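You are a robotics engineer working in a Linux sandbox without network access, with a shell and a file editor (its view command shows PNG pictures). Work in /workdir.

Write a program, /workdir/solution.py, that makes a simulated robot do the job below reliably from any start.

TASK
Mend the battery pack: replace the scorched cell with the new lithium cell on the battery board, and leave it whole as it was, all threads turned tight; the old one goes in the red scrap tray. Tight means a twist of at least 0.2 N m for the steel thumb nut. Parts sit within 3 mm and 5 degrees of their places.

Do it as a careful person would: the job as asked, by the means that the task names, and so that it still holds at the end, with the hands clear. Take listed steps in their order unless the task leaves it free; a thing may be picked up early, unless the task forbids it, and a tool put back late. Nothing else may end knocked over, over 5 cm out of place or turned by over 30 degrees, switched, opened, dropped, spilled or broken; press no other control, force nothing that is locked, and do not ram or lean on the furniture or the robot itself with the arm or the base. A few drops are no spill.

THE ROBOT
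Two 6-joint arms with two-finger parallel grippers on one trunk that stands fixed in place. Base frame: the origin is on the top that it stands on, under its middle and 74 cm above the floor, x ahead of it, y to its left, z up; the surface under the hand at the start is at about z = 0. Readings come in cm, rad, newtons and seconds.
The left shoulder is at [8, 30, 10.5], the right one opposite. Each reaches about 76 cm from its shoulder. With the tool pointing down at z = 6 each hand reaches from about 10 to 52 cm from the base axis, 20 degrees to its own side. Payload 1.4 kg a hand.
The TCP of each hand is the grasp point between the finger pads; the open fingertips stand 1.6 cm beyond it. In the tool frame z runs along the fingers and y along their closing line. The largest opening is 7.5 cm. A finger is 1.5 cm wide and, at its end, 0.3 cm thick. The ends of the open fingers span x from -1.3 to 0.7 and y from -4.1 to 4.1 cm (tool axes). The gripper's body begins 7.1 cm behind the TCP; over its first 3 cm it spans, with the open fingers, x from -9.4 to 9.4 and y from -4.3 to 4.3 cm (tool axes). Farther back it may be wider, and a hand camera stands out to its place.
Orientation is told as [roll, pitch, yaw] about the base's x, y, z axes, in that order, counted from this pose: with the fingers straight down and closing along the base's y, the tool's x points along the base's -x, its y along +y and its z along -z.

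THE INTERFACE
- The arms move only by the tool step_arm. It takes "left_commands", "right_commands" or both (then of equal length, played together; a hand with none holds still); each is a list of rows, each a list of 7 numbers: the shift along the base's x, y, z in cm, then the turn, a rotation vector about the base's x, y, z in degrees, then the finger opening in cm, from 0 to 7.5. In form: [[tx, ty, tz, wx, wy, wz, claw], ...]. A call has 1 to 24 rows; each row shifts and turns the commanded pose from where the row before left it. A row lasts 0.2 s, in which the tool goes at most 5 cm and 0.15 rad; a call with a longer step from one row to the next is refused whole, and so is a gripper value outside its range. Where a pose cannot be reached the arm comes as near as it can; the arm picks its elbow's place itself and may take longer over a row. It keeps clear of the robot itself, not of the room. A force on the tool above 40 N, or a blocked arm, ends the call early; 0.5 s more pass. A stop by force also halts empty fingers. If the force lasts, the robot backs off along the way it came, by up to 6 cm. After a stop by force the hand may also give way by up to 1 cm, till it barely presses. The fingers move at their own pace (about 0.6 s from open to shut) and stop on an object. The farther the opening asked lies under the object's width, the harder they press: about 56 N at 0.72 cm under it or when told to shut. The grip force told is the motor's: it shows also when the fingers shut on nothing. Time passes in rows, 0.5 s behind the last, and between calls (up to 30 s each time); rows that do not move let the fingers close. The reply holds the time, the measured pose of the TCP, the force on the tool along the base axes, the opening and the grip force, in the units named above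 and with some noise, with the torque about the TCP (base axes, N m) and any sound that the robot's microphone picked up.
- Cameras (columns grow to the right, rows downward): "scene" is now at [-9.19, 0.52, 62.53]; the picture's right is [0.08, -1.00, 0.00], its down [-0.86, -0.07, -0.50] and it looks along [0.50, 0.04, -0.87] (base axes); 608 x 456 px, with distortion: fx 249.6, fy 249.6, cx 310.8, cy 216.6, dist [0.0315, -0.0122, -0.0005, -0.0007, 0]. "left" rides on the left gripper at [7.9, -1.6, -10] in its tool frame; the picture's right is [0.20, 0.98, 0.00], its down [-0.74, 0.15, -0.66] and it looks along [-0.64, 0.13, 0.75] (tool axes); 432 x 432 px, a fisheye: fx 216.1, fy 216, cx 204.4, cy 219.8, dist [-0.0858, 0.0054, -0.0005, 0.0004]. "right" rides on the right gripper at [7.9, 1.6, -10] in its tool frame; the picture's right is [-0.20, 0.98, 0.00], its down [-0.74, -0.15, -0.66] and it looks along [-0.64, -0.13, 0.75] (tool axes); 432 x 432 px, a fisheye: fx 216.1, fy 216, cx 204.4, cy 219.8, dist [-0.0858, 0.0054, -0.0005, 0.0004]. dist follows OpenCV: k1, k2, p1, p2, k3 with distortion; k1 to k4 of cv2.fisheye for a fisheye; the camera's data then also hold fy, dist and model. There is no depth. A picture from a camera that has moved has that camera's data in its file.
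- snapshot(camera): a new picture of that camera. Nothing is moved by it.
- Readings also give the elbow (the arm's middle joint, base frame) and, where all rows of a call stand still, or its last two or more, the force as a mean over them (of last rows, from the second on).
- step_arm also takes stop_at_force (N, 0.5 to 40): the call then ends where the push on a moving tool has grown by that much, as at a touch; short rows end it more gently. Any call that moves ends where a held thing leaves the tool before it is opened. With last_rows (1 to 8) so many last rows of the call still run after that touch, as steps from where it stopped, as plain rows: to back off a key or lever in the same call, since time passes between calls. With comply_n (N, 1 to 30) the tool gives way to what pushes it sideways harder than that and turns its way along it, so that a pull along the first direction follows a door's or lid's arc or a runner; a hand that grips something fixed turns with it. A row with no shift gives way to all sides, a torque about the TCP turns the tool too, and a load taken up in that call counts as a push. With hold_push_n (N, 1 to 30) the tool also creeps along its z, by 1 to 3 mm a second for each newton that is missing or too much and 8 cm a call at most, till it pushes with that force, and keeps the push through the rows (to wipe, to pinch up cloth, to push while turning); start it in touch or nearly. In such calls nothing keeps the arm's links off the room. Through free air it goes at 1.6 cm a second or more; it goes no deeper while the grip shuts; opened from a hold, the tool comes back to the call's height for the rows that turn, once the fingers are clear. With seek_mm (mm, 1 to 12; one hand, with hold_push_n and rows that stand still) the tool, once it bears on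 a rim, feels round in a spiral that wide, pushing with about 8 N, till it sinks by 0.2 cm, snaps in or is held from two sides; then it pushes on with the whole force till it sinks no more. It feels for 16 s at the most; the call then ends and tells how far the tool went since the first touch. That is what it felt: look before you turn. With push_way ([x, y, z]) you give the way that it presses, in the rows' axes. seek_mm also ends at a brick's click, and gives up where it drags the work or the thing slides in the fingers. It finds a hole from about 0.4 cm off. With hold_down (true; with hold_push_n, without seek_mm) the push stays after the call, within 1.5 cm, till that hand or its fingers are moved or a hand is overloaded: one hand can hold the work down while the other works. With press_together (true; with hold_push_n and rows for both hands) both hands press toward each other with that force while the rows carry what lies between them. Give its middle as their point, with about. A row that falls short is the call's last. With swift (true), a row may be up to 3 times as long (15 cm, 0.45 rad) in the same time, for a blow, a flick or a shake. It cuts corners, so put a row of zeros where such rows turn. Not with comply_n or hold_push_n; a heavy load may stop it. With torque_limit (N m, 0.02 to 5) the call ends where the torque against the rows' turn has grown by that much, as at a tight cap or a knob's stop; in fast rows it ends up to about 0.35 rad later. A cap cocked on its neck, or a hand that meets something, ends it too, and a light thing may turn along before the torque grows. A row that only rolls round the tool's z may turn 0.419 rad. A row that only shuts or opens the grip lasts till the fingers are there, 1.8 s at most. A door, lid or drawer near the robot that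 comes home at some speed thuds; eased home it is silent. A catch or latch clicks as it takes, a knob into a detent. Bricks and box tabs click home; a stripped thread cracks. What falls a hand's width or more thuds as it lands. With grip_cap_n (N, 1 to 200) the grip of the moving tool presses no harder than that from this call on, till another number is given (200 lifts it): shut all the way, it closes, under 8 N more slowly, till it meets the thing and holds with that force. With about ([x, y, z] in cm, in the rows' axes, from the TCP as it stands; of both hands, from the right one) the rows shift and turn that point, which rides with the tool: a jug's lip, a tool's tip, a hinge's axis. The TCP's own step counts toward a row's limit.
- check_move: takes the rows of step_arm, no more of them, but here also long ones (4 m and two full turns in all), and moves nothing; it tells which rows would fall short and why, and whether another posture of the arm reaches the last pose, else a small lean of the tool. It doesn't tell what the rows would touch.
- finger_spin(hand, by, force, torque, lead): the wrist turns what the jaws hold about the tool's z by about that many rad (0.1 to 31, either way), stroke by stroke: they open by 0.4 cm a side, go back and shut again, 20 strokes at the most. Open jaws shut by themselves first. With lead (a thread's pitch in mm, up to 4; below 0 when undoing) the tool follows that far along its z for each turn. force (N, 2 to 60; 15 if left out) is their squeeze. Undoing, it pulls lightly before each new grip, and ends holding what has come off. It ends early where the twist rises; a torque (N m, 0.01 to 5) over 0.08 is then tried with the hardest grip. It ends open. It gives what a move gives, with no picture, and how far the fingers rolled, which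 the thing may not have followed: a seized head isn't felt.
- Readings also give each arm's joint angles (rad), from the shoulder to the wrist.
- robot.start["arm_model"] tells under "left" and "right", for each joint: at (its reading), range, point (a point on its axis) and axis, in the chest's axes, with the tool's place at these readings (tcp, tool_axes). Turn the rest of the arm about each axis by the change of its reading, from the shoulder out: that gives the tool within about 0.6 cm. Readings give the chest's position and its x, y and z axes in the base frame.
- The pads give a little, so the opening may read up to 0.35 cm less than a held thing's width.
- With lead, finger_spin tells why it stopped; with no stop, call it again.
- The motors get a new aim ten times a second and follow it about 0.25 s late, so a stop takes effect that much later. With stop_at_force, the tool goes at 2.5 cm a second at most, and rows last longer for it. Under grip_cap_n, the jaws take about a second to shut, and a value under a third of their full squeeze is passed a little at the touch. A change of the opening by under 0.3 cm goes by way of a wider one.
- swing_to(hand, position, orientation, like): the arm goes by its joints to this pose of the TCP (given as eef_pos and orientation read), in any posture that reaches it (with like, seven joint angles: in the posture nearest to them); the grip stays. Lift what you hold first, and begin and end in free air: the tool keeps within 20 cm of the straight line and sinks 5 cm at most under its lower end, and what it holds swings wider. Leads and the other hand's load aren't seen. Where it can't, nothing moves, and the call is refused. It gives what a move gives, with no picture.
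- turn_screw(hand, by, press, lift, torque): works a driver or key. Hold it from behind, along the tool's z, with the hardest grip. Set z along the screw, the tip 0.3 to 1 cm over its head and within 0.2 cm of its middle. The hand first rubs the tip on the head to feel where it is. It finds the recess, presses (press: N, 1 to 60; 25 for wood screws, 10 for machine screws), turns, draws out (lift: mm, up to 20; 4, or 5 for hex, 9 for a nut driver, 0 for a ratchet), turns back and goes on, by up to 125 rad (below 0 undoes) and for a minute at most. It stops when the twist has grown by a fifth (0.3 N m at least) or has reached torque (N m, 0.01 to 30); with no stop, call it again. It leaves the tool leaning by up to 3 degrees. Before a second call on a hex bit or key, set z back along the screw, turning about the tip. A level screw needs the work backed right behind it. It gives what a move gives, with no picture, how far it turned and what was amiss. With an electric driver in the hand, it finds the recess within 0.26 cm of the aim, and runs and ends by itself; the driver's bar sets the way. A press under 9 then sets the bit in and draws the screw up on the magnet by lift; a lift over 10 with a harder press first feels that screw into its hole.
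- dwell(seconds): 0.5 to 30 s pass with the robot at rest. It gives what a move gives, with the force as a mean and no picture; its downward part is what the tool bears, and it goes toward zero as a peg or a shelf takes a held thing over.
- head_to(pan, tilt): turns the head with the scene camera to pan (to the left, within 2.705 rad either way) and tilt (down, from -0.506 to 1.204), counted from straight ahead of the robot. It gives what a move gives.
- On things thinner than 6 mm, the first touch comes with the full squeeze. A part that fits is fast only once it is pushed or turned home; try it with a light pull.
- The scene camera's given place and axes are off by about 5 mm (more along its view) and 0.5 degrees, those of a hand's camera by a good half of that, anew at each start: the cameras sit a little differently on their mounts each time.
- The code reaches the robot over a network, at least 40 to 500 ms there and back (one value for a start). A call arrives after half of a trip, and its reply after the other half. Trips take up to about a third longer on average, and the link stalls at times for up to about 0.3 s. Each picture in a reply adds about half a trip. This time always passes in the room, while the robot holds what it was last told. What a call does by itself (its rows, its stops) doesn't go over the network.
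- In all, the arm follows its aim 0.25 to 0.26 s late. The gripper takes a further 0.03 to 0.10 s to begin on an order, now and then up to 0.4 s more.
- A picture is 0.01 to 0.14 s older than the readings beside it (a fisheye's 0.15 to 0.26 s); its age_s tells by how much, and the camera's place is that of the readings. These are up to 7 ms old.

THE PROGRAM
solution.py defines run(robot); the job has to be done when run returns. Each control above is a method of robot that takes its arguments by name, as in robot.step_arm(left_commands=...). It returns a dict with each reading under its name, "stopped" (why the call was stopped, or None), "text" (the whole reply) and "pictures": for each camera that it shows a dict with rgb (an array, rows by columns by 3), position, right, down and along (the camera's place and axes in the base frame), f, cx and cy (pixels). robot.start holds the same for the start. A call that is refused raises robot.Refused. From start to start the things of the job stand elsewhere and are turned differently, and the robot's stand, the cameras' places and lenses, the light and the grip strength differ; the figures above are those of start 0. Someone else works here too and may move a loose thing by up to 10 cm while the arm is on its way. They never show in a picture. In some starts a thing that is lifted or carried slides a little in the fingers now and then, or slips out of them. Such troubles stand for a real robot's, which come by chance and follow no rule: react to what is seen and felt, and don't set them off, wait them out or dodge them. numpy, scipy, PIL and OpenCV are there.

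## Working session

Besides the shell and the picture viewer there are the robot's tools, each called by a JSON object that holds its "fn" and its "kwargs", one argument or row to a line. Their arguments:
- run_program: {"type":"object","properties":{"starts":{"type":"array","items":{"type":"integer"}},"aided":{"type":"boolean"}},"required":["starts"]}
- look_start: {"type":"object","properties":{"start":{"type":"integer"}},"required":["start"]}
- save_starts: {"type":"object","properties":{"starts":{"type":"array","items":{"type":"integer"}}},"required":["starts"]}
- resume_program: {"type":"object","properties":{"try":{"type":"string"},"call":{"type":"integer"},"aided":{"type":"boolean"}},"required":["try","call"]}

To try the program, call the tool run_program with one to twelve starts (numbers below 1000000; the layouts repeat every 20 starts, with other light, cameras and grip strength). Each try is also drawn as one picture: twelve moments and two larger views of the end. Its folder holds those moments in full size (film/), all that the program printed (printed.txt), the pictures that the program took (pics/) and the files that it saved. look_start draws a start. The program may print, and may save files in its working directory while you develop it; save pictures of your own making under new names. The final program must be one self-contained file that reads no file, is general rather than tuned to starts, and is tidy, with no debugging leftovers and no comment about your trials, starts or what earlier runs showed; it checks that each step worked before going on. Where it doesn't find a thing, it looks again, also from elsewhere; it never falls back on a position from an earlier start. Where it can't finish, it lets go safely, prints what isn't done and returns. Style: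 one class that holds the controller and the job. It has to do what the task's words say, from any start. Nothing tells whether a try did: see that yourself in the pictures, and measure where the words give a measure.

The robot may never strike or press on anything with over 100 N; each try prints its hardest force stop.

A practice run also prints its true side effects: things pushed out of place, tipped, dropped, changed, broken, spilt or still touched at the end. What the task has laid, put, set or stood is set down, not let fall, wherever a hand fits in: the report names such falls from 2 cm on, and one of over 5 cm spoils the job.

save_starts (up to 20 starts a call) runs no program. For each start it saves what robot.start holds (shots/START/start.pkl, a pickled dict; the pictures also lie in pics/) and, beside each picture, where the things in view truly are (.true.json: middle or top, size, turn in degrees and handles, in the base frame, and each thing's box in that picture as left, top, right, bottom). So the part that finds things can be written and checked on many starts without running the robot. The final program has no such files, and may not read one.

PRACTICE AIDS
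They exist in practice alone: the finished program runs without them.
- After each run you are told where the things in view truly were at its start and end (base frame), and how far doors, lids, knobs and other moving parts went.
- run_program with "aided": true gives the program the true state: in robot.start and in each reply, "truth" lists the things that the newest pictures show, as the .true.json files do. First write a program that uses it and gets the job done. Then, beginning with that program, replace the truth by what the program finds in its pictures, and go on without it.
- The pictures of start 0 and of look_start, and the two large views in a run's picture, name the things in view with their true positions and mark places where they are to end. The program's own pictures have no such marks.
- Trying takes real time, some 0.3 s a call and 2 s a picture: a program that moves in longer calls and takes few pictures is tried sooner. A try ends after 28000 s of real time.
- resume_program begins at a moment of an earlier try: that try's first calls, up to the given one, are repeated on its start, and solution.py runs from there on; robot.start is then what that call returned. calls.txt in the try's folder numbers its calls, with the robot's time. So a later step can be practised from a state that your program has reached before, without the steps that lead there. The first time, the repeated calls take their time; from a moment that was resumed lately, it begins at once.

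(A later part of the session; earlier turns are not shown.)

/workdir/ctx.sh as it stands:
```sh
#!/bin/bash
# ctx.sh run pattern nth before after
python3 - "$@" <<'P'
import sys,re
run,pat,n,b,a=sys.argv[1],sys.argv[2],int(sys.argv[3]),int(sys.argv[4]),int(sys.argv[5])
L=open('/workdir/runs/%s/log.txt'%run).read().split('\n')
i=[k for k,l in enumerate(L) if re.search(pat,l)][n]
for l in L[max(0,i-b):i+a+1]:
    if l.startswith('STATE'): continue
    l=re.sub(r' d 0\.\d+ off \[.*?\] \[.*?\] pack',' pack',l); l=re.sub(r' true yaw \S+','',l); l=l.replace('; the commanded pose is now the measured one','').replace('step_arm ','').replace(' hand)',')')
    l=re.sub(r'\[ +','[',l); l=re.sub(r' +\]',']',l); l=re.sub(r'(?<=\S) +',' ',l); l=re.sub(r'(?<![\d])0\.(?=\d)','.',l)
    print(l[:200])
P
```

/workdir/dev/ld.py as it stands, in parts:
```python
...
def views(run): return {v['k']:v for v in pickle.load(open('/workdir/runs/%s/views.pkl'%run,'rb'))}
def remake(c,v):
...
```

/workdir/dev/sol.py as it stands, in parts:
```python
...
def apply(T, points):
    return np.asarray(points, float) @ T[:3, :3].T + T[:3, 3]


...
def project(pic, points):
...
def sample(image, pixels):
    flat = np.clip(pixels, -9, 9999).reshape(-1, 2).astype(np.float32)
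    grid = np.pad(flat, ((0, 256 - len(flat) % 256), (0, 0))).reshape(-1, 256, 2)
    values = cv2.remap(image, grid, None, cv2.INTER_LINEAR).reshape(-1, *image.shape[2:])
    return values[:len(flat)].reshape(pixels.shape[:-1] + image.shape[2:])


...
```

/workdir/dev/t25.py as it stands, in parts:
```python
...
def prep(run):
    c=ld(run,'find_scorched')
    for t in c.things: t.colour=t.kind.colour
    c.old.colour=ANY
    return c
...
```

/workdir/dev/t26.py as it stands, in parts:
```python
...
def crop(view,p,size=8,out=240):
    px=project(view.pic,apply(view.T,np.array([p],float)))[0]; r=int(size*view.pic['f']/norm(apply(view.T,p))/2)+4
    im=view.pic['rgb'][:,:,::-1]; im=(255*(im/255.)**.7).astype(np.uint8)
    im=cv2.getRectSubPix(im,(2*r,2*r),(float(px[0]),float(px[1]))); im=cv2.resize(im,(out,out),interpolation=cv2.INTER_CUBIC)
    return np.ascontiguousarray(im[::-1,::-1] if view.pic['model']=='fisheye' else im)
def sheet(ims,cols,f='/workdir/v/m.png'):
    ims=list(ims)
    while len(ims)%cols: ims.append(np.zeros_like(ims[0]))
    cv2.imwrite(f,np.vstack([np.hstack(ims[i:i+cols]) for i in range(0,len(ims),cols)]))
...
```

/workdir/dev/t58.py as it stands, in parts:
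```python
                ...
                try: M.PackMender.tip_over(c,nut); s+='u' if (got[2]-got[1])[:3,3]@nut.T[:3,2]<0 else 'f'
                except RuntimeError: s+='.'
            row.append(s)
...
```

{"fn": "run_program", "kwargs": {
  "starts": [51,52,54,55,56,57,58,59,60,61,62,65],
  "aided": true
}}

```text
start 51: the program ran to its end; ended at 874 s after 431 calls; force stops 0; side effects: none; picture: runs/028_start51/film.png
truly, at the start (base frame, cm): lithium cell middle [27.0, -9.4, 5.5], turned -90.0 degrees; lithium cell middle [27.0, -11.8, 5.5], turned -90.0 degrees; lithium cell middle [22.9, -32.7, 4.3], turned 142.0 degrees; lithium cell middle [27.0, -16.6, 5.5], turned -90.0 degrees; contact bar middle [27.0, -13.0, 9.2], turned -90.0 degrees; steel thumb nut middle [27.0, -6.2, 10.4], turned -90.0 degrees; steel thumb nut middle [27.0, -19.8, 10.4], turned -90.0 degrees; scorched cell middle [27.0, -14.2, 5.5], turned -90.0 degrees; scrap top [29.5, 3.3, 1.4], turned -11.0 degrees; battery board middle [30.0, -13.0, 1.3], turned -90.0 degrees; cell holder middle [27.0, -13.0, 5.8], turned -90.0 degrees; battery leaflet middle [61.1, -14.8, 13.3], turned -89.0 degrees; red scrap tray middle [29.5, 3.3, 2.4], turned -11.0 degrees; blue t-shirt middle [31.7, 60.7, 3.2], its own corners (two of the hem, then the upper outer ends) [[29.5, 58.1, 0.1], [30.4, 64.4, 0.1], [29.4, 69.7, 0.1], [35.6, 57.2, 0.1]], the middle of its top edge [32.8, 62.7, 5.8], 18% lying open
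truly, at the end (base frame, cm): lithium cell middle [27.4, -9.3, 5.5], turned -91.0 degrees; lithium cell middle [27.3, -11.7, 5.5], turned -91.0 degrees; lithium cell middle [22.9, -32.7, 4.3], turned 142.0 degrees; lithium cell middle [27.3, -16.5, 5.5], turned -91.0 degrees; contact bar middle [32.5, -11.4, 1.9], turned -88.0 degrees; steel thumb nut middle [37.4, -13.2, 1.7], turned -40.0 degrees; steel thumb nut middle [37.2, -20.5, 1.7], turned -52.0 degrees; scorched cell middle [27.3, -14.1, 5.5], turned -91.0 degrees; scrap top [29.5, 3.3, 1.4], turned -11.0 degrees; battery board middle [30.0, -13.0, 1.3], turned -90.0 degrees; cell holder middle [27.3, -12.9, 5.8], turned -91.0 degrees; battery leaflet middle [61.1, -14.8, 13.3], turned -89.0 degrees; red scrap tray middle [29.5, 3.3, 2.4], turned -11.0 degrees
Not done: take off the contact bar (the contact bar is not to be seen).
Not done: put the scorched cell in the tray.
Not done: put in the new cell.
Not done: put back the contact bar.
Not done: screw on the right nut.
Not done: screw on the left nut.

start 52: the program ran to its end; ended at 1204 s after 709 calls; force stops 0; side effects: none; picture: runs/028_start52/film.png
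truly, at the start (base frame, cm): lithium cell middle [32.0, -4.4, 5.5], turned -90.0 degrees; lithium cell middle [32.0, -6.8, 5.5], turned -90.0 degrees; lithium cell middle [40.1, -9.4, 4.3], turned 145.0 degrees; lithium cell middle [32.0, -11.6, 5.5], turned -90.0 degrees; contact bar middle [32.0, -8.0, 9.2], turned -90.0 degrees; steel thumb nut middle [32.0, -1.2, 10.4], turned -90.0 degrees; steel thumb nut middle [32.0, -14.8, 10.4], turned -90.0 degrees; scorched cell middle [32.0, -9.2, 5.5], turned -90.0 degrees; scrap top [33.0, 16.0, 1.4], turned -90.0 degrees; red scrap tray middle [33.0, 16.0, 2.4], turned -90.0 degrees; battery board middle [35.0, -8.0, 1.3], turned -90.0 degrees; cell holder middle [32.0, -8.0, 5.8], turned -90.0 degrees; battery leaflet middle [65.4, -5.0, 13.3], turned -92.0 degrees; blue t-shirt middle [36.7, 65.7, 3.2], its own corners (two of the hem, then the upper outer ends) [[34.5, 63.1, 0.1], [35.4, 69.4, 0.1], [34.4, 74.7, 0.1], [40.6, 62.2, 0.1]], the middle of its top edge [37.8, 67.7, 5.8], 18% lying open
truly, at the end (base frame, cm): lithium cell middle [31.8, -4.6, 5.5], turned -96.0 degrees; lithium cell middle [31.6, -7.0, 5.5], turned -96.0 degrees; lithium cell middle [31.3, -9.3, 5.5], turned -131.0 degrees; lithium cell middle [31.1, -11.7, 5.5], turned -96.0 degrees; contact bar middle [31.5, -8.2, 9.2], turned -96.0 degrees; steel thumb nut middle [32.2, -1.4, 10.4], turned 28.0 degrees; steel thumb nut middle [30.8, -14.9, 10.4], turned 43.0 degrees; scorched cell middle [32.8, 15.6, 4.7], turned -29.0 degrees; scrap top [33.0, 16.0, 1.4], turned -90.0 degrees; red scrap tray middle [33.0, 16.0, 2.4], turned -90.0 degrees; battery board middle [35.0, -8.0, 1.3], turned -90.0 degrees; cell holder middle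 [31.5, -8.2, 5.8], turned -96.0 degrees; battery leaflet middle [65.4, -5.0, 13.3], turned -92.0 degrees; blue t-shirt middle [36.7, 65.7, 3.2], its own corners (two of the hem, then the upper outer ends) [[34.5, 63.1, 0.1], [35.4, 69.4, 0.1], [34.4, 74.7, 0.1], [40.6, 62.2, 0.1]], the middle of its top edge [37.8, 67.7, 5.8], 18% lying open

start 54: the program ran to its end; ended at 848 s after 509 calls; force stops 0; side effects: none; picture: runs/028_start54/film.png
truly, at the start (base frame, cm): lithium cell middle [32.0, -4.4, 5.5], turned -90.0 degrees; lithium cell middle [32.0, -6.8, 5.5], turned -90.0 degrees; lithium cell middle [39.7, -13.9, 4.3], turned -164.0 degrees; lithium cell middle [32.0, -11.6, 5.5], turned -90.0 degrees; contact bar middle [32.0, -8.0, 9.2], turned -90.0 degrees; steel thumb nut middle [32.0, -1.2, 10.4], turned -90.0 degrees; steel thumb nut middle [32.0, -14.8, 10.4], turned -90.0 degrees; scorched cell middle [32.0, -9.2, 5.5], turned -90.0 degrees; scrap top [33.0, 16.0, 1.4], turned -90.0 degrees; red scrap tray middle [33.0, 16.0, 2.4], turned -90.0 degrees; battery board middle [35.0, -8.0, 1.3], turned -90.0 degrees; cell holder middle [32.0, -8.0, 5.8], turned -90.0 degrees; battery leaflet middle [66.4, -6.6, 13.3], turned -89.0 degrees; blue t-shirt middle [36.7, 65.7, 3.2], its own corners (two of the hem, then the upper outer ends) [[34.5, 63.1, 0.1], [35.4, 69.4, 0.1], [34.4, 74.7, 0.1], [40.6, 62.2, 0.1]], the middle of its top edge [37.8, 67.7, 5.8], 18% lying open
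truly, at the end (base frame, cm): lithium cell middle [31.8, -4.4, 5.5], turned -89.0 degrees; lithium cell middle [31.9, -6.8, 5.5], turned -89.0 degrees; lithium cell middle [31.9, -9.3, 5.5], turned -57.0 degrees; lithium cell middle [32.0, -11.6, 5.5], turned -89.0 degrees; contact bar middle [31.9, -8.0, 9.2], turned -89.0 degrees; steel thumb nut middle [27.0, -5.4, 2.1], turned 170.0 degrees; steel thumb nut middle [32.0, -14.8, 11.0], turned 26.0 degrees; scorched cell middle [32.3, 16.0, 4.7], turned -19.0 degrees; scrap top [33.0, 16.0, 1.4], turned -90.0 degrees; red scrap tray middle [33.0, 16.0, 2.4], turned -90.0 degrees; cell holder middle [31.9, -8.0, 5.8], turned -89.0 degrees; battery board middle [35.0, -8.0, 1.3], turned -90.0 degrees; blue t-shirt middle [36.7, 65.7, 3.2], its own corners (two of the hem, then the upper outer ends) [[34.5, 63.1, 0.1], [35.4, 69.4, 0.1], [34.4, 74.7, 0.1], [40.6, 62.2, 0.1]], the middle of its top edge [37.8, 67.7, 5.8], 18% lying open; battery leaflet middle [66.4, -6.6, 13.3], turned -89.0 degrees
Not done: screw on the right nut (the right arm was stopped on its way).
Not done: screw on the left nut.
Not done: take the hands away (the right arm was stopped on its way).

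start 55: the program ran to its end; ended at 1032 s after 706 calls; force stops 0; side effects: none; picture: runs/028_start55/film.png
truly, at the start (base frame, cm): lithium cell middle [32.0, 5.6, 5.5], turned -90.0 degrees; lithium cell middle [32.0, 3.2, 5.5], turned -90.0 degrees; lithium cell middle [22.3, -21.7, 4.3], turned -46.0 degrees; lithium cell middle [32.0, -1.6, 5.5], turned -90.0 degrees; contact bar middle [32.0, 2.0, 9.2], turned -90.0 degrees; steel thumb nut middle [32.0, 8.8, 10.4], turned -90.0 degrees; steel thumb nut middle [32.0, -4.8, 10.4], turned -90.0 degrees; scorched cell middle [32.0, 0.8, 5.5], turned -90.0 degrees; scrap top [33.0, 26.0, 1.4], turned -90.0 degrees; red scrap tray middle [33.0, 26.0, 2.4], turned -90.0 degrees; cell holder middle [32.0, 2.0, 5.8], turned -90.0 degrees; battery board middle [35.0, 2.0, 1.3], turned -90.0 degrees; battery leaflet middle [65.2, 1.8, 13.3], turned -88.0 degrees
truly, at the end (base frame, cm): lithium cell middle [30.6, 5.8, 5.5], turned -83.0 degrees; lithium cell middle [31.0, 3.3, 5.5], turned -82.0 degrees; lithium cell middle [22.3, -6.3, 4.3], turned 23.0 degrees; lithium cell middle [31.6, -1.4, 5.5], turned -83.0 degrees; contact bar middle [42.7, 21.5, 1.5], turned -90.0 degrees; steel thumb nut middle [24.3, 15.8, 1.7], turned 0.0 degrees; steel thumb nut middle [24.4, -13.3, 1.7], turned -130.0 degrees; scorched cell middle [31.2, 1.0, 5.5], turned -84.0 degrees; scrap top [33.0, 26.0, 1.4], turned -90.0 degrees; red scrap tray middle [33.0, 26.0, 2.4], turned -90.0 degrees; cell holder middle [31.1, 2.2, 5.8], turned -83.0 degrees; battery board middle [35.0, 2.0, 1.3], turned -90.0 degrees; battery leaflet middle [65.2, 1.8, 13.3], turned -88.0 degrees
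Not done: put the scorched cell in the tray (the scorched cell is not to be seen).
Not done: put in the new cell (the new cell cannot be lined up with its place).
Not done: put back the contact bar.
Not done: screw on the right nut.
Not done: screw on the left nut.

start 56: the program ran to its end; ended at 1251 s after 740 calls; force stops 0; side effects: none; picture: runs/028_start56/film.png
truly, at the start (base frame, cm): lithium cell middle [27.0, -9.4, 5.5], turned -90.0 degrees; lithium cell middle [27.0, -11.8, 5.5], turned -90.0 degrees; lithium cell middle [26.7, -27.9, 4.3], turned 100.0 degrees; lithium cell middle [27.0, -16.6, 5.5], turned -90.0 degrees; contact bar middle [27.0, -13.0, 9.2], turned -90.0 degrees; steel thumb nut middle [27.0, -6.2, 10.4], turned -90.0 degrees; steel thumb nut middle [27.0, -19.8, 10.4], turned -90.0 degrees; scorched cell middle [27.0, -14.2, 5.5], turned -90.0 degrees; scrap top [28.0, 11.0, 1.4], turned -90.0 degrees; battery board middle [30.0, -13.0, 1.3], turned -90.0 degrees; cell holder middle [27.0, -13.0, 5.8], turned -90.0 degrees; red scrap tray middle [28.0, 11.0, 2.4], turned -90.0 degrees; battery leaflet middle [60.5, -8.9, 13.3], turned -93.0 degrees; blue t-shirt middle [31.7, 60.7, 3.2], its own corners (two of the hem, then the upper outer ends) [[29.5, 58.1, 0.1], [30.4, 64.4, 0.1], [29.4, 69.7, 0.1], [35.6, 57.2, 0.1]], the middle of its top edge [32.8, 62.7, 5.8], 18% lying open
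truly, at the end (base frame, cm): lithium cell middle [27.1, -9.2, 5.5], turned -89.0 degrees; lithium cell middle [27.1, -11.6, 5.5], turned -89.0 degrees; lithium cell middle [27.2, -14.1, 5.5], turned -172.0 degrees; lithium cell middle [27.2, -16.4, 5.5], turned -89.0 degrees; contact bar middle [27.2, -12.8, 9.2], turned -89.0 degrees; steel thumb nut middle [27.0, -6.1, 10.4], turned -53.0 degrees; steel thumb nut middle [27.3, -19.7, 10.4], turned 65.0 degrees; scorched cell middle [28.0, 10.9, 4.7], turned -135.0 degrees; scrap top [28.0, 11.0, 1.4], turned -90.0 degrees; battery board middle [30.0, -13.0, 1.3], turned -90.0 degrees; cell holder middle [27.1, -12.9, 5.8], turned -89.0 degrees; red scrap tray middle [28.0, 11.0, 2.4], turned -90.0 degrees; battery leaflet middle [60.5, -8.9, 13.3], turned -93.0 degrees; blue t-shirt middle [31.7, 60.7, 3.2], its own corners (two of the hem, then the upper outer ends) [[29.5, 58.1, 0.1], [30.4, 64.4, 0.1], [29.4, 69.7, 0.1], [35.6, 57.2, 0.1]], the middle of its top edge [32.8, 62.7, 5.8], 18% lying open

start 57: the program ran to its end; ended at 680 s after 396 calls; force stops 1, the hardest at 40 N; side effects: none; picture: runs/028_start57/film.png
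truly, at the start (base frame, cm): lithium cell middle [32.0, -4.4, 5.5], turned -90.0 degrees; lithium cell middle [32.0, -6.8, 5.5], turned -90.0 degrees; lithium cell middle [21.3, -9.7, 4.3], turned -17.0 degrees; lithium cell middle [32.0, -11.6, 5.5], turned -90.0 degrees; contact bar middle [32.0, -8.0, 9.2], turned -90.0 degrees; steel thumb nut middle [32.0, -1.2, 10.4], turned -90.0 degrees; steel thumb nut middle [32.0, -14.8, 10.4], turned -90.0 degrees; scorched cell middle [32.0, -9.2, 5.5], turned -90.0 degrees; scrap top [33.0, 16.0, 1.4], turned -90.0 degrees; red scrap tray middle [33.0, 16.0, 2.4], turned -90.0 degrees; battery board middle [35.0, -8.0, 1.3], turned -90.0 degrees; cell holder middle [32.0, -8.0, 5.8], turned -90.0 degrees; battery leaflet middle [65.6, -6.3, 13.3], turned -92.0 degrees; blue t-shirt middle [36.7, 65.7, 3.2], its own corners (two of the hem, then the upper outer ends) [[34.5, 63.1, 0.1], [35.4, 69.4, 0.1], [34.4, 74.7, 0.1], [40.6, 62.2, 0.1]], the middle of its top edge [37.8, 67.7, 5.8], 18% lying open
truly, at the end (base frame, cm): lithium cell middle [31.6, -4.3, 5.5], turned -87.0 degrees; lithium cell middle [31.7, -6.7, 5.5], turned -87.0 degrees; lithium cell middle [21.3, -9.7, 4.3], turned -17.0 degrees; lithium cell middle [31.9, -11.5, 5.5], turned -87.0 degrees; contact bar middle [18.1, -21.4, 1.3], turned 166.0 degrees; steel thumb nut middle [21.7, -26.4, 1.7], turned 97.0 degrees; steel thumb nut middle [36.5, -39.3, 1.7], turned -120.0 degrees; scorched cell middle [31.8, -9.1, 5.5], turned -84.0 degrees; scrap top [33.0, 16.0, 1.4], turned -90.0 degrees; red scrap tray middle [33.0, 16.0, 2.4], turned -90.0 degrees; battery board middle [35.0, -8.0, 1.3], turned -90.0 degrees; cell holder middle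 [31.8, -7.9, 5.8], turned -87.0 degrees; battery leaflet middle [65.6, -6.3, 13.3], turned -92.0 degrees; blue t-shirt middle [36.7, 65.7, 3.2], its own corners (two of the hem, then the upper outer ends) [[34.5, 63.1, 0.1], [35.4, 69.4, 0.1], [34.4, 74.7, 0.1], [40.6, 62.2, 0.1]], the middle of its top edge [37.8, 67.7, 5.8], 18% lying open
Not done: take off the contact bar (the contact bar is not to be seen).
Not done: put the scorched cell in the tray.
Not done: put in the new cell.
Not done: put back the contact bar.
Not done: screw on the right nut.
Not done: screw on the left nut.

start 58: the program ran to its end; ended at 1356 s after 791 calls; force stops 0; side effects: none; picture: runs/028_start58/film.png
truly, at the start (base frame, cm): lithium cell middle [27.0, 5.6, 5.5], turned -90.0 degrees; lithium cell middle [27.0, 3.2, 5.5], turned -90.0 degrees; lithium cell middle [21.7, -23.0, 4.3], turned -104.0 degrees; lithium cell middle [27.0, -1.6, 5.5], turned -90.0 degrees; contact bar middle [27.0, 2.0, 9.2], turned -90.0 degrees; steel thumb nut middle [27.0, 8.8, 10.4], turned -90.0 degrees; steel thumb nut middle [27.0, -4.8, 10.4], turned -90.0 degrees; scorched cell middle [27.0, 0.8, 5.5], turned -90.0 degrees; scrap top [29.2, 18.4, 1.4], turned 2.0 degrees; red scrap tray middle [29.2, 18.4, 2.4], turned 2.0 degrees; battery board middle [30.0, 2.0, 1.3], turned -90.0 degrees; cell holder middle [27.0, 2.0, 5.8], turned -90.0 degrees; battery leaflet middle [61.1, 4.8, 13.3], turned -92.0 degrees
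truly, at the end (base frame, cm): lithium cell middle [27.2, 5.9, 5.5], turned -93.0 degrees; lithium cell middle [27.1, 3.5, 5.5], turned -93.0 degrees; lithium cell middle [27.0, 1.1, 5.5], turned -19.0 degrees; lithium cell middle [26.9, -1.3, 5.5], turned -93.0 degrees; contact bar middle [27.0, 2.3, 9.2], turned -93.0 degrees; steel thumb nut middle [27.3, 9.1, 10.4], turned -3.0 degrees; steel thumb nut middle [26.8, -4.5, 10.4], turned 154.0 degrees; scorched cell middle [28.6, 18.1, 4.7], turned -58.0 degrees; scrap top [29.2, 18.4, 1.4], turned 2.0 degrees; red scrap tray middle [29.2, 18.4, 2.4], turned 2.0 degrees; cell holder middle [27.0, 2.3, 5.8], turned -92.0 degrees; battery board middle [30.0, 2.0, 1.3], turned -90.0 degrees; battery leaflet middle [61.1, 4.8, 13.3], turned -92.0 degrees

start 59: the program ran to its end; ended at 939 s after 493 calls; force stops 0; side effects: none; picture: runs/028_start59/film.png
truly, at the start (base frame, cm): lithium cell middle [27.0, -4.4, 5.5], turned -90.0 degrees; lithium cell middle [27.0, -6.8, 5.5], turned -90.0 degrees; lithium cell middle [35.3, -30.2, 4.3], turned -168.0 degrees; lithium cell middle [27.0, -11.6, 5.5], turned -90.0 degrees; contact bar middle [27.0, -8.0, 9.2], turned -90.0 degrees; steel thumb nut middle [27.0, -1.2, 10.4], turned -90.0 degrees; steel thumb nut middle [27.0, -14.8, 10.4], turned -90.0 degrees; scorched cell middle [27.0, -9.2, 5.5], turned -90.0 degrees; scrap top [28.0, 16.0, 1.4], turned -90.0 degrees; red scrap tray middle [28.0, 16.0, 2.4], turned -90.0 degrees; battery board middle [30.0, -8.0, 1.3], turned -90.0 degrees; cell holder middle [27.0, -8.0, 5.8], turned -90.0 degrees; battery leaflet middle [60.0, -5.9, 13.3], turned -87.0 degrees; blue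 t-shirt middle [31.7, 65.7, 3.2], its own corners (two of the hem, then the upper outer ends) [[29.5, 63.1, 0.1], [30.4, 69.4, 0.1], [29.4, 74.7, 0.1], [35.6, 62.2, 0.1]], the middle of its top edge [32.8, 67.7, 5.8], 18% lying open
truly, at the end (base frame, cm): lithium cell middle [27.2, -4.3, 5.5], turned -91.0 degrees; lithium cell middle [27.1, -6.7, 5.5], turned -91.0 degrees; lithium cell middle [39.4, -16.8, 3.0], turned -83.0 degrees; lithium cell middle [27.0, -11.5, 5.5], turned -91.0 degrees; contact bar middle [19.5, 3.6, 1.5], turned -90.0 degrees; steel thumb nut middle [37.4, -9.7, 1.7], turned -43.0 degrees; steel thumb nut middle [37.3, -17.4, 1.7], turned -59.0 degrees; scorched cell middle [27.6, 15.7, 4.7], turned -30.0 degrees; scrap top [28.0, 16.0, 1.4], turned -90.0 degrees; red scrap tray middle [28.0, 16.0, 2.4], turned -90.0 degrees; battery board middle [30.0, -8.0, 1.3], turned -90.0 degrees; cell holder middle [27.1, -7.9, 5.8], turned -91.0 degrees; battery leaflet middle [60.0, -5.9, 13.3], turned -87.0 degrees; blue t-shirt middle [31.7, 65.7, 3.2], its own corners (two of the hem, then the upper outer ends) [[29.5, 63.1, 0.1], [30.4, 69.4, 0.1], [29.4, 74.7, 0.1], [35.6, 62.2, 0.1]], the middle of its top edge [32.8, 67.7, 5.8], 18% lying open
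Not done: put in the new cell (the new cell is not to be seen).
Not done: put back the contact bar.
Not done: screw on the right nut.
Not done: screw on the left nut.

start 60: the program ran to its end; ended at 1210 s after 720 calls; force stops 0; side effects: none; picture: runs/028_start60/film.png
truly, at the start (base frame, cm): lithium cell middle [32.0, 5.6, 5.5], turned -90.0 degrees; lithium cell middle [32.0, 3.2, 5.5], turned -90.0 degrees; lithium cell middle [36.6, -10.3, 4.3], turned -96.0 degrees; lithium cell middle [32.0, -1.6, 5.5], turned -90.0 degrees; contact bar middle [32.0, 2.0, 9.2], turned -90.0 degrees; steel thumb nut middle [32.0, 8.8, 10.4], turned -90.0 degrees; steel thumb nut middle [32.0, -4.8, 10.4], turned -90.0 degrees; scorched cell middle [32.0, 0.8, 5.5], turned -90.0 degrees; scrap top [33.0, 26.0, 1.4], turned -90.0 degrees; red scrap tray middle [33.0, 26.0, 2.4], turned -90.0 degrees; cell holder middle [32.0, 2.0, 5.8], turned -90.0 degrees; battery board middle [35.0, 2.0, 1.3], turned -90.0 degrees; battery leaflet middle [65.9, -2.0, 13.3], turned -92.0 degrees
truly, at the end (base frame, cm): lithium cell middle [31.3, 5.5, 5.5], turned -92.0 degrees; lithium cell middle [31.2, 3.2, 5.5], turned -92.0 degrees; lithium cell middle [31.2, 0.8, 5.5], turned -109.0 degrees; lithium cell middle [31.1, -1.6, 5.5], turned -92.0 degrees; contact bar middle [31.2, 2.0, 9.2], turned -92.0 degrees; steel thumb nut middle [31.4, 8.7, 10.4], turned -71.0 degrees; steel thumb nut middle [31.0, -4.9, 10.4], turned 26.0 degrees; scorched cell middle [33.0, 25.7, 4.7], turned -15.0 degrees; scrap top [33.0, 26.0, 1.4], turned -90.0 degrees; red scrap tray middle [33.0, 26.0, 2.4], turned -90.0 degrees; cell holder middle [31.2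, 1.9, 5.8], turned -92.0 degrees; battery board middle [35.0, 2.0, 1.3], turned -90.0 degrees; battery leaflet middle [65.9, -2.0, 13.3], turned -92.0 degrees

start 61: the program ran to its end; ended at 1426 s after 785 calls; force stops 0; side effects: none; picture: runs/028_start61/film.png
truly, at the start (base frame, cm): lithium cell middle [27.0, 0.6, 5.5], turned -90.0 degrees; lithium cell middle [27.0, -1.8, 5.5], turned -90.0 degrees; lithium cell middle [36.7, -17.0, 4.3], turned 28.0 degrees; lithium cell middle [27.0, -6.6, 5.5], turned -90.0 degrees; contact bar middle [27.0, -3.0, 9.2], turned -90.0 degrees; steel thumb nut middle [27.0, 3.8, 10.4], turned -90.0 degrees; steel thumb nut middle [27.0, -9.8, 10.4], turned -90.0 degrees; scorched cell middle [27.0, -4.2, 5.5], turned -90.0 degrees; scrap top [28.0, 21.0, 1.4], turned -90.0 degrees; red scrap tray middle [28.0, 21.0, 2.4], turned -90.0 degrees; battery board middle [30.0, -3.0, 1.3], turned -90.0 degrees; cell holder middle [27.0, -3.0, 5.8], turned -90.0 degrees; battery leaflet middle [60.0, -2.9, 13.3], turned -92.0 degrees; blue t-shirt middle [31.7, 70.7, 3.2], its own corners (two of the hem, then the upper outer ends) [[29.5, 68.1, 0.1], [30.4, 74.4, 0.1], [29.4, 79.7, 0.1], [35.6, 67.2, 0.1]], the middle of its top edge [32.8, 72.7, 5.8], 18% lying open
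truly, at the end (base frame, cm): lithium cell middle [27.0, 2.0, 5.5], turned -90.0 degrees; lithium cell middle [27.0, -0.4, 5.5], turned -92.0 degrees; lithium cell middle [27.0, -2.7, 5.5], turned 103.0 degrees; lithium cell middle [27.0, -5.2, 5.5], turned -90.0 degrees; contact bar middle [32.7, -2.5, 1.5], turned -91.0 degrees; steel thumb nut middle [34.4, 9.1, 1.7], turned 61.0 degrees; steel thumb nut middle [32.8, -34.2, 1.7], turned -128.0 degrees; scorched cell middle [27.5, 21.0, 4.7], turned -29.0 degrees; scrap top [28.0, 21.0, 1.4], turned -90.0 degrees; red scrap tray middle [28.0, 21.0, 2.4], turned -90.0 degrees; battery board middle [30.0, -3.0, 1.3], turned -90.0 degrees; cell holder middle [27.0, -1.6, 5.8], turned -90.0 degrees; battery leaflet middle [60.0, -2.9, 13.3], turned -92.0 degrees; blue t-shirt middle [31.7, 70.7, 3.2], its own corners (two of the hem, then the upper outer ends) [[29.5, 68.1, 0.1], [30.4, 74.4, 0.1], [29.4, 79.7, 0.1], [35.6, 67.2, 0.1]], the middle of its top edge [32.8, 72.7, 5.8], 18% lying open
Not done: put back the contact bar (the contact bar is not to be seen).
Not done: screw on the right nut.
Not done: screw on the left nut.

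start 62: the program ran to its end; ended at 1679 s after 946 calls; force stops 0; side effects: none; picture: runs/028_start62/film.png
truly, at the start (base frame, cm): lithium cell middle [32.0, 5.6, 5.5], turned -90.0 degrees; lithium cell middle [32.0, 3.2, 5.5], turned -90.0 degrees; lithium cell middle [35.1, -22.0, 4.3], turned -44.0 degrees; lithium cell middle [32.0, -1.6, 5.5], turned -90.0 degrees; contact bar middle [32.0, 2.0, 9.2], turned -90.0 degrees; steel thumb nut middle [32.0, 8.8, 10.4], turned -90.0 degrees; steel thumb nut middle [32.0, -4.8, 10.4], turned -90.0 degrees; scorched cell middle [32.0, 0.8, 5.5], turned -90.0 degrees; scrap top [33.0, 26.0, 1.4], turned -90.0 degrees; red scrap tray middle [33.0, 26.0, 2.4], turned -90.0 degrees; cell holder middle [32.0, 2.0, 5.8], turned -90.0 degrees; battery board middle [35.0, 2.0, 1.3], turned -90.0 degrees; battery leaflet middle [65.6, -2.2, 13.3], turned -87.0 degrees
truly, at the end (base frame, cm): lithium cell middle [29.9, 6.1, 5.5], turned -79.0 degrees; lithium cell middle [30.4, 3.7, 5.5], turned -79.0 degrees; lithium cell middle [30.9, 1.4, 5.5], turned 31.0 degrees; lithium cell middle [31.3, -1.0, 5.5], turned -84.0 degrees; contact bar middle [30.6, 2.6, 9.2], turned 101.0 degrees; steel thumb nut middle [29.3, 9.2, 10.4], turned 8.0 degrees; steel thumb nut middle [32.0, -4.1, 10.4], turned -31.0 degrees; scorched cell middle [32.6, 25.9, 2.3], turned 75.0 degrees; scrap top [33.0, 26.0, 1.4], turned -90.0 degrees; red scrap tray middle [33.0, 26.0, 2.4], turned -90.0 degrees; cell holder middle [30.6, 2.5, 5.8], turned -78.0 degrees; battery board middle [35.0, 2.0, 1.3], turned -90.0 degrees; battery leaflet middle [65.6, -2.2, 13.3], turned -87.0 degrees

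start 65: the program ran to its end; ended at 1429 s after 797 calls; force stops 0; side effects: none; picture: runs/028_start65/film.png
truly, at the start (base frame, cm): lithium cell middle [32.0, -4.4, 5.5], turned -90.0 degrees; lithium cell middle [32.0, -6.8, 5.5], turned -90.0 degrees; lithium cell middle [30.4, -36.4, 4.3], turned -90.0 degrees; lithium cell middle [32.0, -11.6, 5.5], turned -90.0 degrees; contact bar middle [32.0, -8.0, 9.2], turned -90.0 degrees; steel thumb nut middle [32.0, -1.2, 10.4], turned -90.0 degrees; steel thumb nut middle [32.0, -14.8, 10.4], turned -90.0 degrees; scorched cell middle [32.0, -9.2, 5.5], turned -90.0 degrees; scrap top [33.0, 16.0, 1.4], turned -90.0 degrees; red scrap tray middle [33.0, 16.0, 2.4], turned -90.0 degrees; battery board middle [35.0, -8.0, 1.3], turned -90.0 degrees; cell holder middle [32.0, -8.0, 5.8], turned -90.0 degrees; battery leaflet middle [65.1, -1.4, 13.3], turned -89.0 degrees; blue t-shirt middle [36.7, 65.7, 3.2], its own corners (two of the hem, then the upper outer ends) [[34.5, 63.1, 0.1], [35.4, 69.4, 0.1], [34.4, 74.7, 0.1], [40.6, 62.2, 0.1]], the middle of its top edge [37.8, 67.7, 5.8], 18% lying open
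truly, at the end (base frame, cm): lithium cell middle [30.9, -4.2, 5.5], turned -86.0 degrees; lithium cell middle [31.0, -6.6, 5.5], turned -86.0 degrees; lithium cell middle [31.2, -8.9, 5.5], turned 11.0 degrees; lithium cell middle [31.4, -11.3, 5.5], turned -86.0 degrees; contact bar middle [31.1, -7.7, 9.2], turned 94.0 degrees; steel thumb nut middle [30.6, -1.0, 10.4], turned 16.0 degrees; steel thumb nut middle [31.6, -14.5, 10.4], turned 45.0 degrees; scorched cell middle [33.0, 16.0, 4.7], turned -30.0 degrees; scrap top [33.0, 16.0, 1.4], turned -90.0 degrees; red scrap tray middle [33.0, 16.0, 2.4], turned -90.0 degrees; battery board middle [35.0, -8.0, 1.3], turned -90.0 degrees; cell holder middle [31.1, -7.8, 5.8], turned -86.0 degrees; battery leaflet middle [65.1, -1.4, 13.3], turned -89.0 degrees
```

```bash
cd /workdir; for d in runs/028_start*; do echo "== $d"; grep -E "^(TROUBLE|DROP|SOUGHT|TIP|Traceback|real time)" $d/log.txt | sed 's/RuntimeError//; s/  */ /g; s/\[ /[/g; s/ true yaw [^ ]*//; s/ ERR / E/' | grep -v "on purpose" | uniq -w 60 -c | sed 's/^ *//' | cut -c1-150; done
```

```text
== runs/028_start51
1 DROP contact bar [2.13 1.71 12.76] tilt [0.8 0.5] yaw -0.4
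5 TROUBLE take_off_contactbar ('the contact bar is not to be seen') # 277 t 562.3
1 real time 2060 cpu 157 sim 874.3
== runs/028_start52
1 DROP right nut [2.64 -18.51 5.11] tilt [2.1 3. ] yaw 59.6
1 SOUGHT right nut [2.63 -18.47 1.7 ] tilt [-0. -0.] yaw 0.0 E[0.03 0.03 0. ] tilt 0 in 9
1 TROUBLE insert_contactbar ('the contact bar is not where it was') # 342 t 576.1
1 SOUGHT contact bar [-7.9 -15.62 1.5 ] tilt [-0. -0.] yaw -0.1 E[-0. 0.08 0. ] tilt 0 in 6
1 DROP left nut [-0.65 6.46 13.29] tilt [-0.7 -0.1] yaw 145.5
1 SOUGHT left nut [-0.65 6.43 11.2 ] tilt [-0. -0.] yaw -0.4 E[-0.25 -0.07 0.2 ] tilt 0 in 13
1 real time 2954 cpu 44 sim 1204.0
== runs/028_start54
1 TROUBLE take_off_leftnut ('the left nut slipped out of the fingers') # 233 t 444.6
1 SOUGHT left nut [-5.27 2.9 1.7 ] tilt [0. 0.] FLIP yaw -180.0 E[-0.27 0.3 -0.4 ] tilt 160 in 11
1 DROP new cell [5.57 -4.54 12.18] tilt [-0.1 0.9] yaw 57.8
1 SOUGHT new cell [5.52 -4.65 4.25] tilt [-0. -0.] yaw 6.7 E[0.02 0.05 -0.05] tilt 0 in 5
1 DROP right nut [0.08 -6.72 13.12] tilt [0.5 0.9] yaw 126.2
1 TROUBLE screw_on_rightnut ('the right arm was stopped on its way') # 429 t 709.3
1 TIP [-9.89 28.46 2.3 ] tilt [-57.2 3.2] yaw -174.4 E[-4.89 25.86 0.2 ] tilt 160
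1 TROUBLE screw_on_rightnut ('the right arm was stopped on its way') # 446 t 740.6
1 TIP [-9.89 28.46 2.3 ] tilt [-57.2 3.2] yaw -174.4 E[-4.89 25.86 0.2 ] tilt 160
1 TROUBLE screw_on_rightnut ('the right arm was stopped on its way') # 463 t 772.1
1 TIP [-9.89 28.46 2.3 ] tilt [-57.2 3.2] yaw -174.4 E[-4.89 25.86 0.2 ] tilt 160
1 TROUBLE screw_on_rightnut ('the right arm was stopped on its way') # 480 t 804.2
1 TIP [-9.89 28.46 2.3 ] tilt [-57.2 3.2] yaw -174.4 E[-4.89 25.86 0.2 ] tilt 160
1 TROUBLE screw_on_rightnut ('the right arm was stopped on its way') # 497 t 835.8
1 TROUBLE withdraw ('the right arm was stopped on its way') # 499 t 837.9
1 real time 2038 cpu 45 sim 848.2
== runs/028_start55
1 DROP scorched cell [-0.8 -0.94 13.83] tilt [0. -0.1] yaw -82.2
1 TROUBLE scrap ('the scorched cell is not to be seen') # 318 t 539.2
1 TROUBLE scrap ('the scorched cell is not to be seen') # 357 t 587.7
1 TROUBLE scrap ('the scorched cell is not to be seen') # 396 t 635.0
1 TROUBLE scrap ('the scorched cell is not to be seen') # 435 t 682.7
1 TROUBLE scrap ('the scorched cell is not to be seen') # 474 t 731.4
2 TROUBLE insert_newcell ('the new cell cannot be lined up with its place') # 507 t 771.3
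1 SOUGHT new cell [0.1 -15.31 4.25] tilt [0. -0.] yaw 6.9 E[-0. -0.01 -0.05] tilt 0 in 5
3 TROUBLE insert_newcell ('the new cell cannot be lined up with its place') # 603 t 893.5
1 real time 2575 cpu 85 sim 1031.9
== runs/028_start56
1 DROP right nut [5.56 -7.13 12.19] tilt [-0.1 0.7] yaw 99.6
1 SOUGHT right nut [9.41 -6.8 1.7 ] tilt [0. 0.] FLIP yaw -180.0 E[0.11 0.2 -0. ] tilt 180 in 14
1 DROP contact bar [0.08 -0.04 12.97] tilt [0.3 0.2] yaw 3.2
1 SOUGHT contact bar [0.33 -0.03 9.2 ] tilt [0. -0.] yaw 3.3 E[0.13 0.07 0. ] tilt 0 in 7
1 SOUGHT right nut [10.7 -7.64 2.3 ] tilt [-4.4 -57.1] FLIP yaw -112.4 E[-0. 0.46 -0.1 ] tilt 90 in 10
1 TIP [10.7 -7.64 2.3 ] tilt [-4.4 -57.1] FLIP yaw -112.4 E[-0. 0.46 -0.1 ] tilt 90
1 SOUGHT right nut [11.32 -5.84 1.7 ] tilt [0. -0.] FLIP yaw -180.0 E[0.02 0.26 -0. ] tilt 180 in 8
1 TIPPED [11.32 -5.84 1.7 ] tilt [0. -0.] FLIP yaw -180.0 E[0.02 0.26 -0. ] tilt 180
1 SOUGHT right nut [10.36 -9.36 2.3 ] tilt [-2.4 57.2] yaw 89.1 E[0.06 0.04 -0.1 ] tilt 90 in 11
1 TIP [10.36 -9.36 2.3 ] tilt [-2.4 57.2] yaw 89.1 E[0.06 0.04 -0.1 ] tilt 90
1 SOUGHT right nut [10.41 -11.15 1.7 ] tilt [0. 0.] yaw 0.3 E[0.01 -0.05 -0. ] tilt 0 in 8
1 TIPPED [10.41 -11.15 1.7 ] tilt [0. 0.] yaw 0.3 E[0.01 -0.05 -0. ] tilt 0
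1 real time 3058 cpu 54 sim 1250.7
== runs/028_start57
1 DROP left nut [-0.82 6.65 12.95] tilt [0.2 0.1] yaw 143.3
1 SOUGHT left nut [-1.18 6.31 10.4 ] tilt [0. -0.] yaw 0.0 E[-0.08 0.01 -0.5 ] tilt 41 in 13
1 TROUBLE take_off_contactbar ('the pack is not where it was') # 278 t 488.9
2 TROUBLE take_off_contactbar ('the contact bar could not be lifted') # 291 t 508.6
1 TROUBLE take_off_contactbar ('the contact bar slipped out of the fingers') # 315 t 545.5
2 TROUBLE take_off_contactbar ('the contact bar is not to be seen') # 356 t 612.7
1 real time 1765 cpu 79 sim 679.9
== runs/028_start58
1 DROP contact bar [-0.59 0.34 12.83] tilt [0.4 -0.4] yaw 4.7
1 SOUGHT contact bar [-0.51 0.25 9.2 ] tilt [-0. 0.] yaw 4.3 E[-0.01 0.15 -0. ] tilt 0 in 8
1 DROP right nut [-0.09 -6.9 13.29] tilt [-0.1 0.3] yaw 146.8
1 SOUGHT right nut [-3.11 -10.34 1.7 ] tilt [0. 0.] FLIP yaw -180.0 E[0.19 -0.04 -0.4 ] tilt 160 in 58
1 SOUGHT right nut [-7.81 -14.23 2.3 ] tilt [27.3 50.4] yaw 53.2 E[-0.01 -0.03 -0.1 ] tilt 90 in 8
1 TIP [-7.81 -14.23 2.3 ] tilt [27.3 50.4] yaw 53.2 E[-0.01 -0.03 -0.1 ] tilt 90
1 SOUGHT right nut [-8.41 -15.8 1.7 ] tilt [-0. -0.] yaw 0.3 E[-0.01 0. 0. ] tilt 0 in 11
1 TIPPED [-8.41 -15.8 1.7 ] tilt [-0. -0.] yaw 0.3 E[-0.01 0. 0. ] tilt 0
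1 real time 3162 cpu 54 sim 1355.6
== runs/028_start59
1 TROUBLE insert_newcell ('the new cell slipped out of the fingers') # 294 t 601.5
5 TROUBLE insert_newcell ('the new cell is not to be seen') # 334 t 667.1
1 real time 2120 cpu 74 sim 939.0
== runs/028_start60
1 DROP right nut [-1.49 -8.5 13.03] tilt [1. 5.2] yaw 106.5
1 SOUGHT right nut [0.69 -10.77 1.7 ] tilt [0. 0.] yaw -6.8 E[-0.01 0.03 -0.1 ] tilt 6 in 10
1 DROP new cell [4.17 -10.93 11.53] tilt [0.9 0.7] yaw 36.7
1 SOUGHT new cell [4.14 -10.99 4.25] tilt [0. 0.] yaw 0.5 E[0.04 0.01 -0.05] tilt 0 in 5
1 real time 2856 cpu 37 sim 1210.2
== runs/028_start61
1 DROP left nut [-2.55 7.1 13.03] tilt [-1.2 1.7] yaw 44.3
1 TROUBLE take_off_leftnut ('the left nut is not to be seen') # 401 t 764.8
1 SOUGHT left nut [-2.72 7.3 11.2 ] tilt [0. 0.] yaw -0.0 E[-0.12 0.3 0.2 ] tilt 0 in 103
1 TROUBLE take_off_contactbar ('the pack is not where it was') # 488 t 908.2
1 DROP contact bar [0.31 1.27 12.83] tilt [-0.1 0.2] yaw -0.3
5 TROUBLE insert_contactbar ('the contact bar is not to be seen') # 629 t 1119.5
1 real time 2950 cpu 248 sim 1425.7
== runs/028_start62
1 DROP scorched cell [-1.36 -0.68 13.74] tilt [0.1 -0.2] yaw -78.5
1 SOUGHT scorched cell [5.76 -1. 1.9 ] tilt [56.6 -9.2] yaw 161.5 E[0.06 0. -0.3 ] tilt 96 in 20
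1 TROUBLE insert_contactbar ('the contact bar slipped out of the fingers') # 388 t 678.6
1 SOUGHT contact bar [10.23 25.47 1.5 ] tilt [-0. 0.] yaw 178.5 E[-0.07 -0.03 0. ] tilt 0 in 7
1 TROUBLE screw_on_rightnut ('the right nut is not where it was') # 435 t 747.9
1 SOUGHT right nut [-4.17 -24.24 1.7 ] tilt [-0. 0.] yaw 0.1 E[0.03 0.06 -0. ] tilt 0 in 6
1 DROP right nut [0.17 -6.46 12.93] tilt [-0.5 -0.9] yaw 141.1
1 SOUGHT right nut [5.59 -6.23 1.7 ] tilt [0. -0.] FLIP yaw -179.8 E[-0.01 0.07 -0. ] tilt 180 in 92
1 TROUBLE screw_on_rightnut ('the right nut slipped out of the fingers') # 527 t 909.3
1 SOUGHT right nut [6.57 -8.67 1.7 ] tilt [0. -0.] FLIP yaw -178.2 E[0.07 0.03 0. ] tilt 180 in 57
1 TROUBLE screw_on_rightnut ('the right nut slipped out of the fingers') # 581 t 1002.9
1 SOUGHT right nut [-10.3 -12.96 1.7 ] tilt [-0. 0.] yaw -0.0 E[0. 0.04 0. ] tilt 0 in 15
1 TROUBLE screw_on_leftnut ('the left arm was stopped on its way') # 786 t 1375.8
1 real time 3645 cpu 83 sim 1678.6
== runs/028_start65
1 DROP left nut [-2.22 6.98 13.01] tilt [-1.3 2. ] yaw 46.2
1 SOUGHT left nut [-2.35 7.25 11.2 ] tilt [-0. -0.] yaw -0.7 E[-0.15 0.25 0.2 ] tilt 0 in 15
1 TROUBLE insert_contactbar ('the contact bar is not where it was') # 369 t 660.3
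1 SOUGHT contact bar [13.27 4.51 1.5 ] tilt [0. -0.] yaw 179.0 E[0.17 0.31 0. ] tilt 0 in 8
1 DROP right nut [-0.36 -6.46 12.85] tilt [0.5 0.2] yaw 129.9
1 SOUGHT right nut [-6.96 -6.86 1.7 ] tilt [0. 0.] yaw 0.0 E[0.04 0.04 -0. ] tilt 0 in 11
1 real time 3356 cpu 49 sim 1429.0
```

```bash
cd /workdir/dev; cat > t59.py <<'E'
from t26 import *
LOG[0]=open(os.devnull,'w'); ims=[]
for n,key,k0 in ((51,'contact bar',0),(61,'contact bar',0),(57,'contact bar',0),(59,'lithium cell',0),(55,'scorched',0),(54,'nut',0)):
    run='028_start%d'%n; c=prep(run); V=views(run); last=list(V.values())[-1]
    p={51:(5.5,1.6,1.9),61:(5.7,.5,1.5),57:(-13.9,-13.4,1.3),59:(12.4,-8.8,3),55:(-.8,-1,6.5),54:(0,-6.8,11)}[n]; p=np.array(p); got=[]
    for k,v in reversed(list(V.items())):
        s=[x for x in v['truth'] if key in x['name'] and norm(np.array(x['centre'])-v['H']-p)<1.5]
        if not s: continue
        h,view=remake(c,v); px=project(view.pic,apply(view.T,p[None])); eye=inv(view.T)[:3,3]
        if sample(view.free,px)[0]<.9 or any(norm(eye-e)<6 for e in got) or (v['hand'] and norm(eye-p)>32): continue
        got.append(eye); im=crop(view,p,22 if 'bar' in key else 12,230); cv2.putText(im,'%d %d t%d y%d'%(n,k,s[0]['tilt'],s[0]['yaw']),(3,14),0,.5,(0,255,255),1); ims.append(im)
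        if len(got)==4: break
    while len(ims)%4: ims.append(np.zeros_like(ims[0]))
sheet(ims,8)
E
python3 t59.py; cd ..; ./ctx.sh 028_start54 "stopped on its way" 0 12 0;  ./ctx.sh 028_start62 "stopped on its way" 0 6 0
```

```text
 look 126 r 290 .78 154/226 pack [-.18 .05] 1.6 TCP [7.41 -9.41 14.25] tilt [-19.2 -5.] yaw 14.8 w 7.47 # 407 t 669.6
 look 127 r 286 .78 177/246 pack [-.09 0.] 1.3 TCP [7.51 -9.21 14.23] tilt [.2 -19.5] yaw 90.5 w 7.47 # 410 t 673.7
   find 129 examine right nut False []
   find 130 spot right nut True [(45, .59), (49, .66), (48, .8), (20, .1), (36, .31), (30, .3)] [-.89 7.46 10.4] tilt [0. -0.] FLIP yaw 180.0 ERR [4.11 4.86 8.3] tilt 160
 look 131 r 379 .85 274/339 pack [-.05 -.01] 1.4 TCP [-.7 7.29 17.6] tilt [-13.7 -14.] yaw 45.0 w 7.47 # 413 t 678.6
 look 132 l 460 .82 288/372 pack [-.08 .09] 1.3 TCP [-.89 7.61 17.9] tilt [-14.4 14.4] yaw -44.8 w 7.5 # 417 t 686.1
   find 134 examine right nut False [(21, .42), (19, .48), (24, .79), (22, .46), (21, .69), (20, .42)]
 look 135 r 521 .87 334/405 pack [-.03 .03] 1.3 TCP [-3.9 -3.89 14.61] tilt [-17.8 -10.1] yaw 29.5 w 7.47 # 421 t 693.3
   find 136 spot right nut True [(29, .42), (13, -.14), (43, .76), (20, .33), (32, .24), (23, .45)] [-9.89 28.46 2.3] tilt [-57.2 3.2] yaw -174.4 ERR [-4.89 25.86 .2] tilt 160
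 look 137 l 384 .69 184/354 pack [.01 -.11] 1.9 TCP [-9.83 28.41 14.27] tilt [-17.6 10.5] yaw -29.9 w 7.5 # 425 t 700.3
   check_move right hand would fall short: row 2, 3, 4 (row 2: the arm would meet the other arm; short by 3.0 cm and .07 ra
   #428 {} | None | right hand out of reach, approached as far as the arm can: row 18 (row 18: the arm would meet the other arm; short by 2.8 cm and .087 rad) | w 7.47 g .1 F [-1.8, -4.1, -2.9] M [.03
TROUBLE screw_on_rightnut RuntimeError('the right arm was stopped on its way') # 429 t 709.3
 look 255 l 223 .88 126/153 pack [-1.63 .24] 12.4 TCP [7.29 11.96 2.74] tilt [-9.8 5.1] yaw -29.9 w 2.59 # 779 t 1364.4
 look 256 l 236 .76 131/203 pack [-1.75 .27] 12.5 TCP [7.59 11.79 5.76] tilt [-11. 5.4] yaw -29.8 w 2.59 # 782 t 1368.5
   hold 257 left nut True [(23, .64), (30, .86), (30, .86)] d [0. 0. 0.] [0. 0. 0.] [7.62 11.78 4.72] tilt [-1.3 .3] yaw -29.8 ERR [-.28 .08 .12] tilt 1
 look 258 l 346 .83 265/335 pack [-1.5 .32] 11.6 TCP [-3.37 6.83 14.45] tilt [-3.7 -12.1] yaw 54.7 w 2.59 # 784 t 1373.0
   hold 259 left nut True [(25, .69), (28, .78), (29, .83)] d [0. 0. 0.] [0. 0. 0.] [-3.4 6.89 13.41] tilt [2.3 -2.9] yaw 54.7 ERR [-.1 .09 -.09] tilt 4
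   #785 {} | None | left hand out of reach, approached as far as the arm can: row 1 (row 1: joint 4 at its end (1 is at the shoulder); short by .4 cm and .035 rad) | w 2.59 g 38.9 F [2.2, -1.6, .7] M 
TROUBLE screw_on_leftnut RuntimeError('the left arm was stopped on its way') # 786 t 1375.8
```

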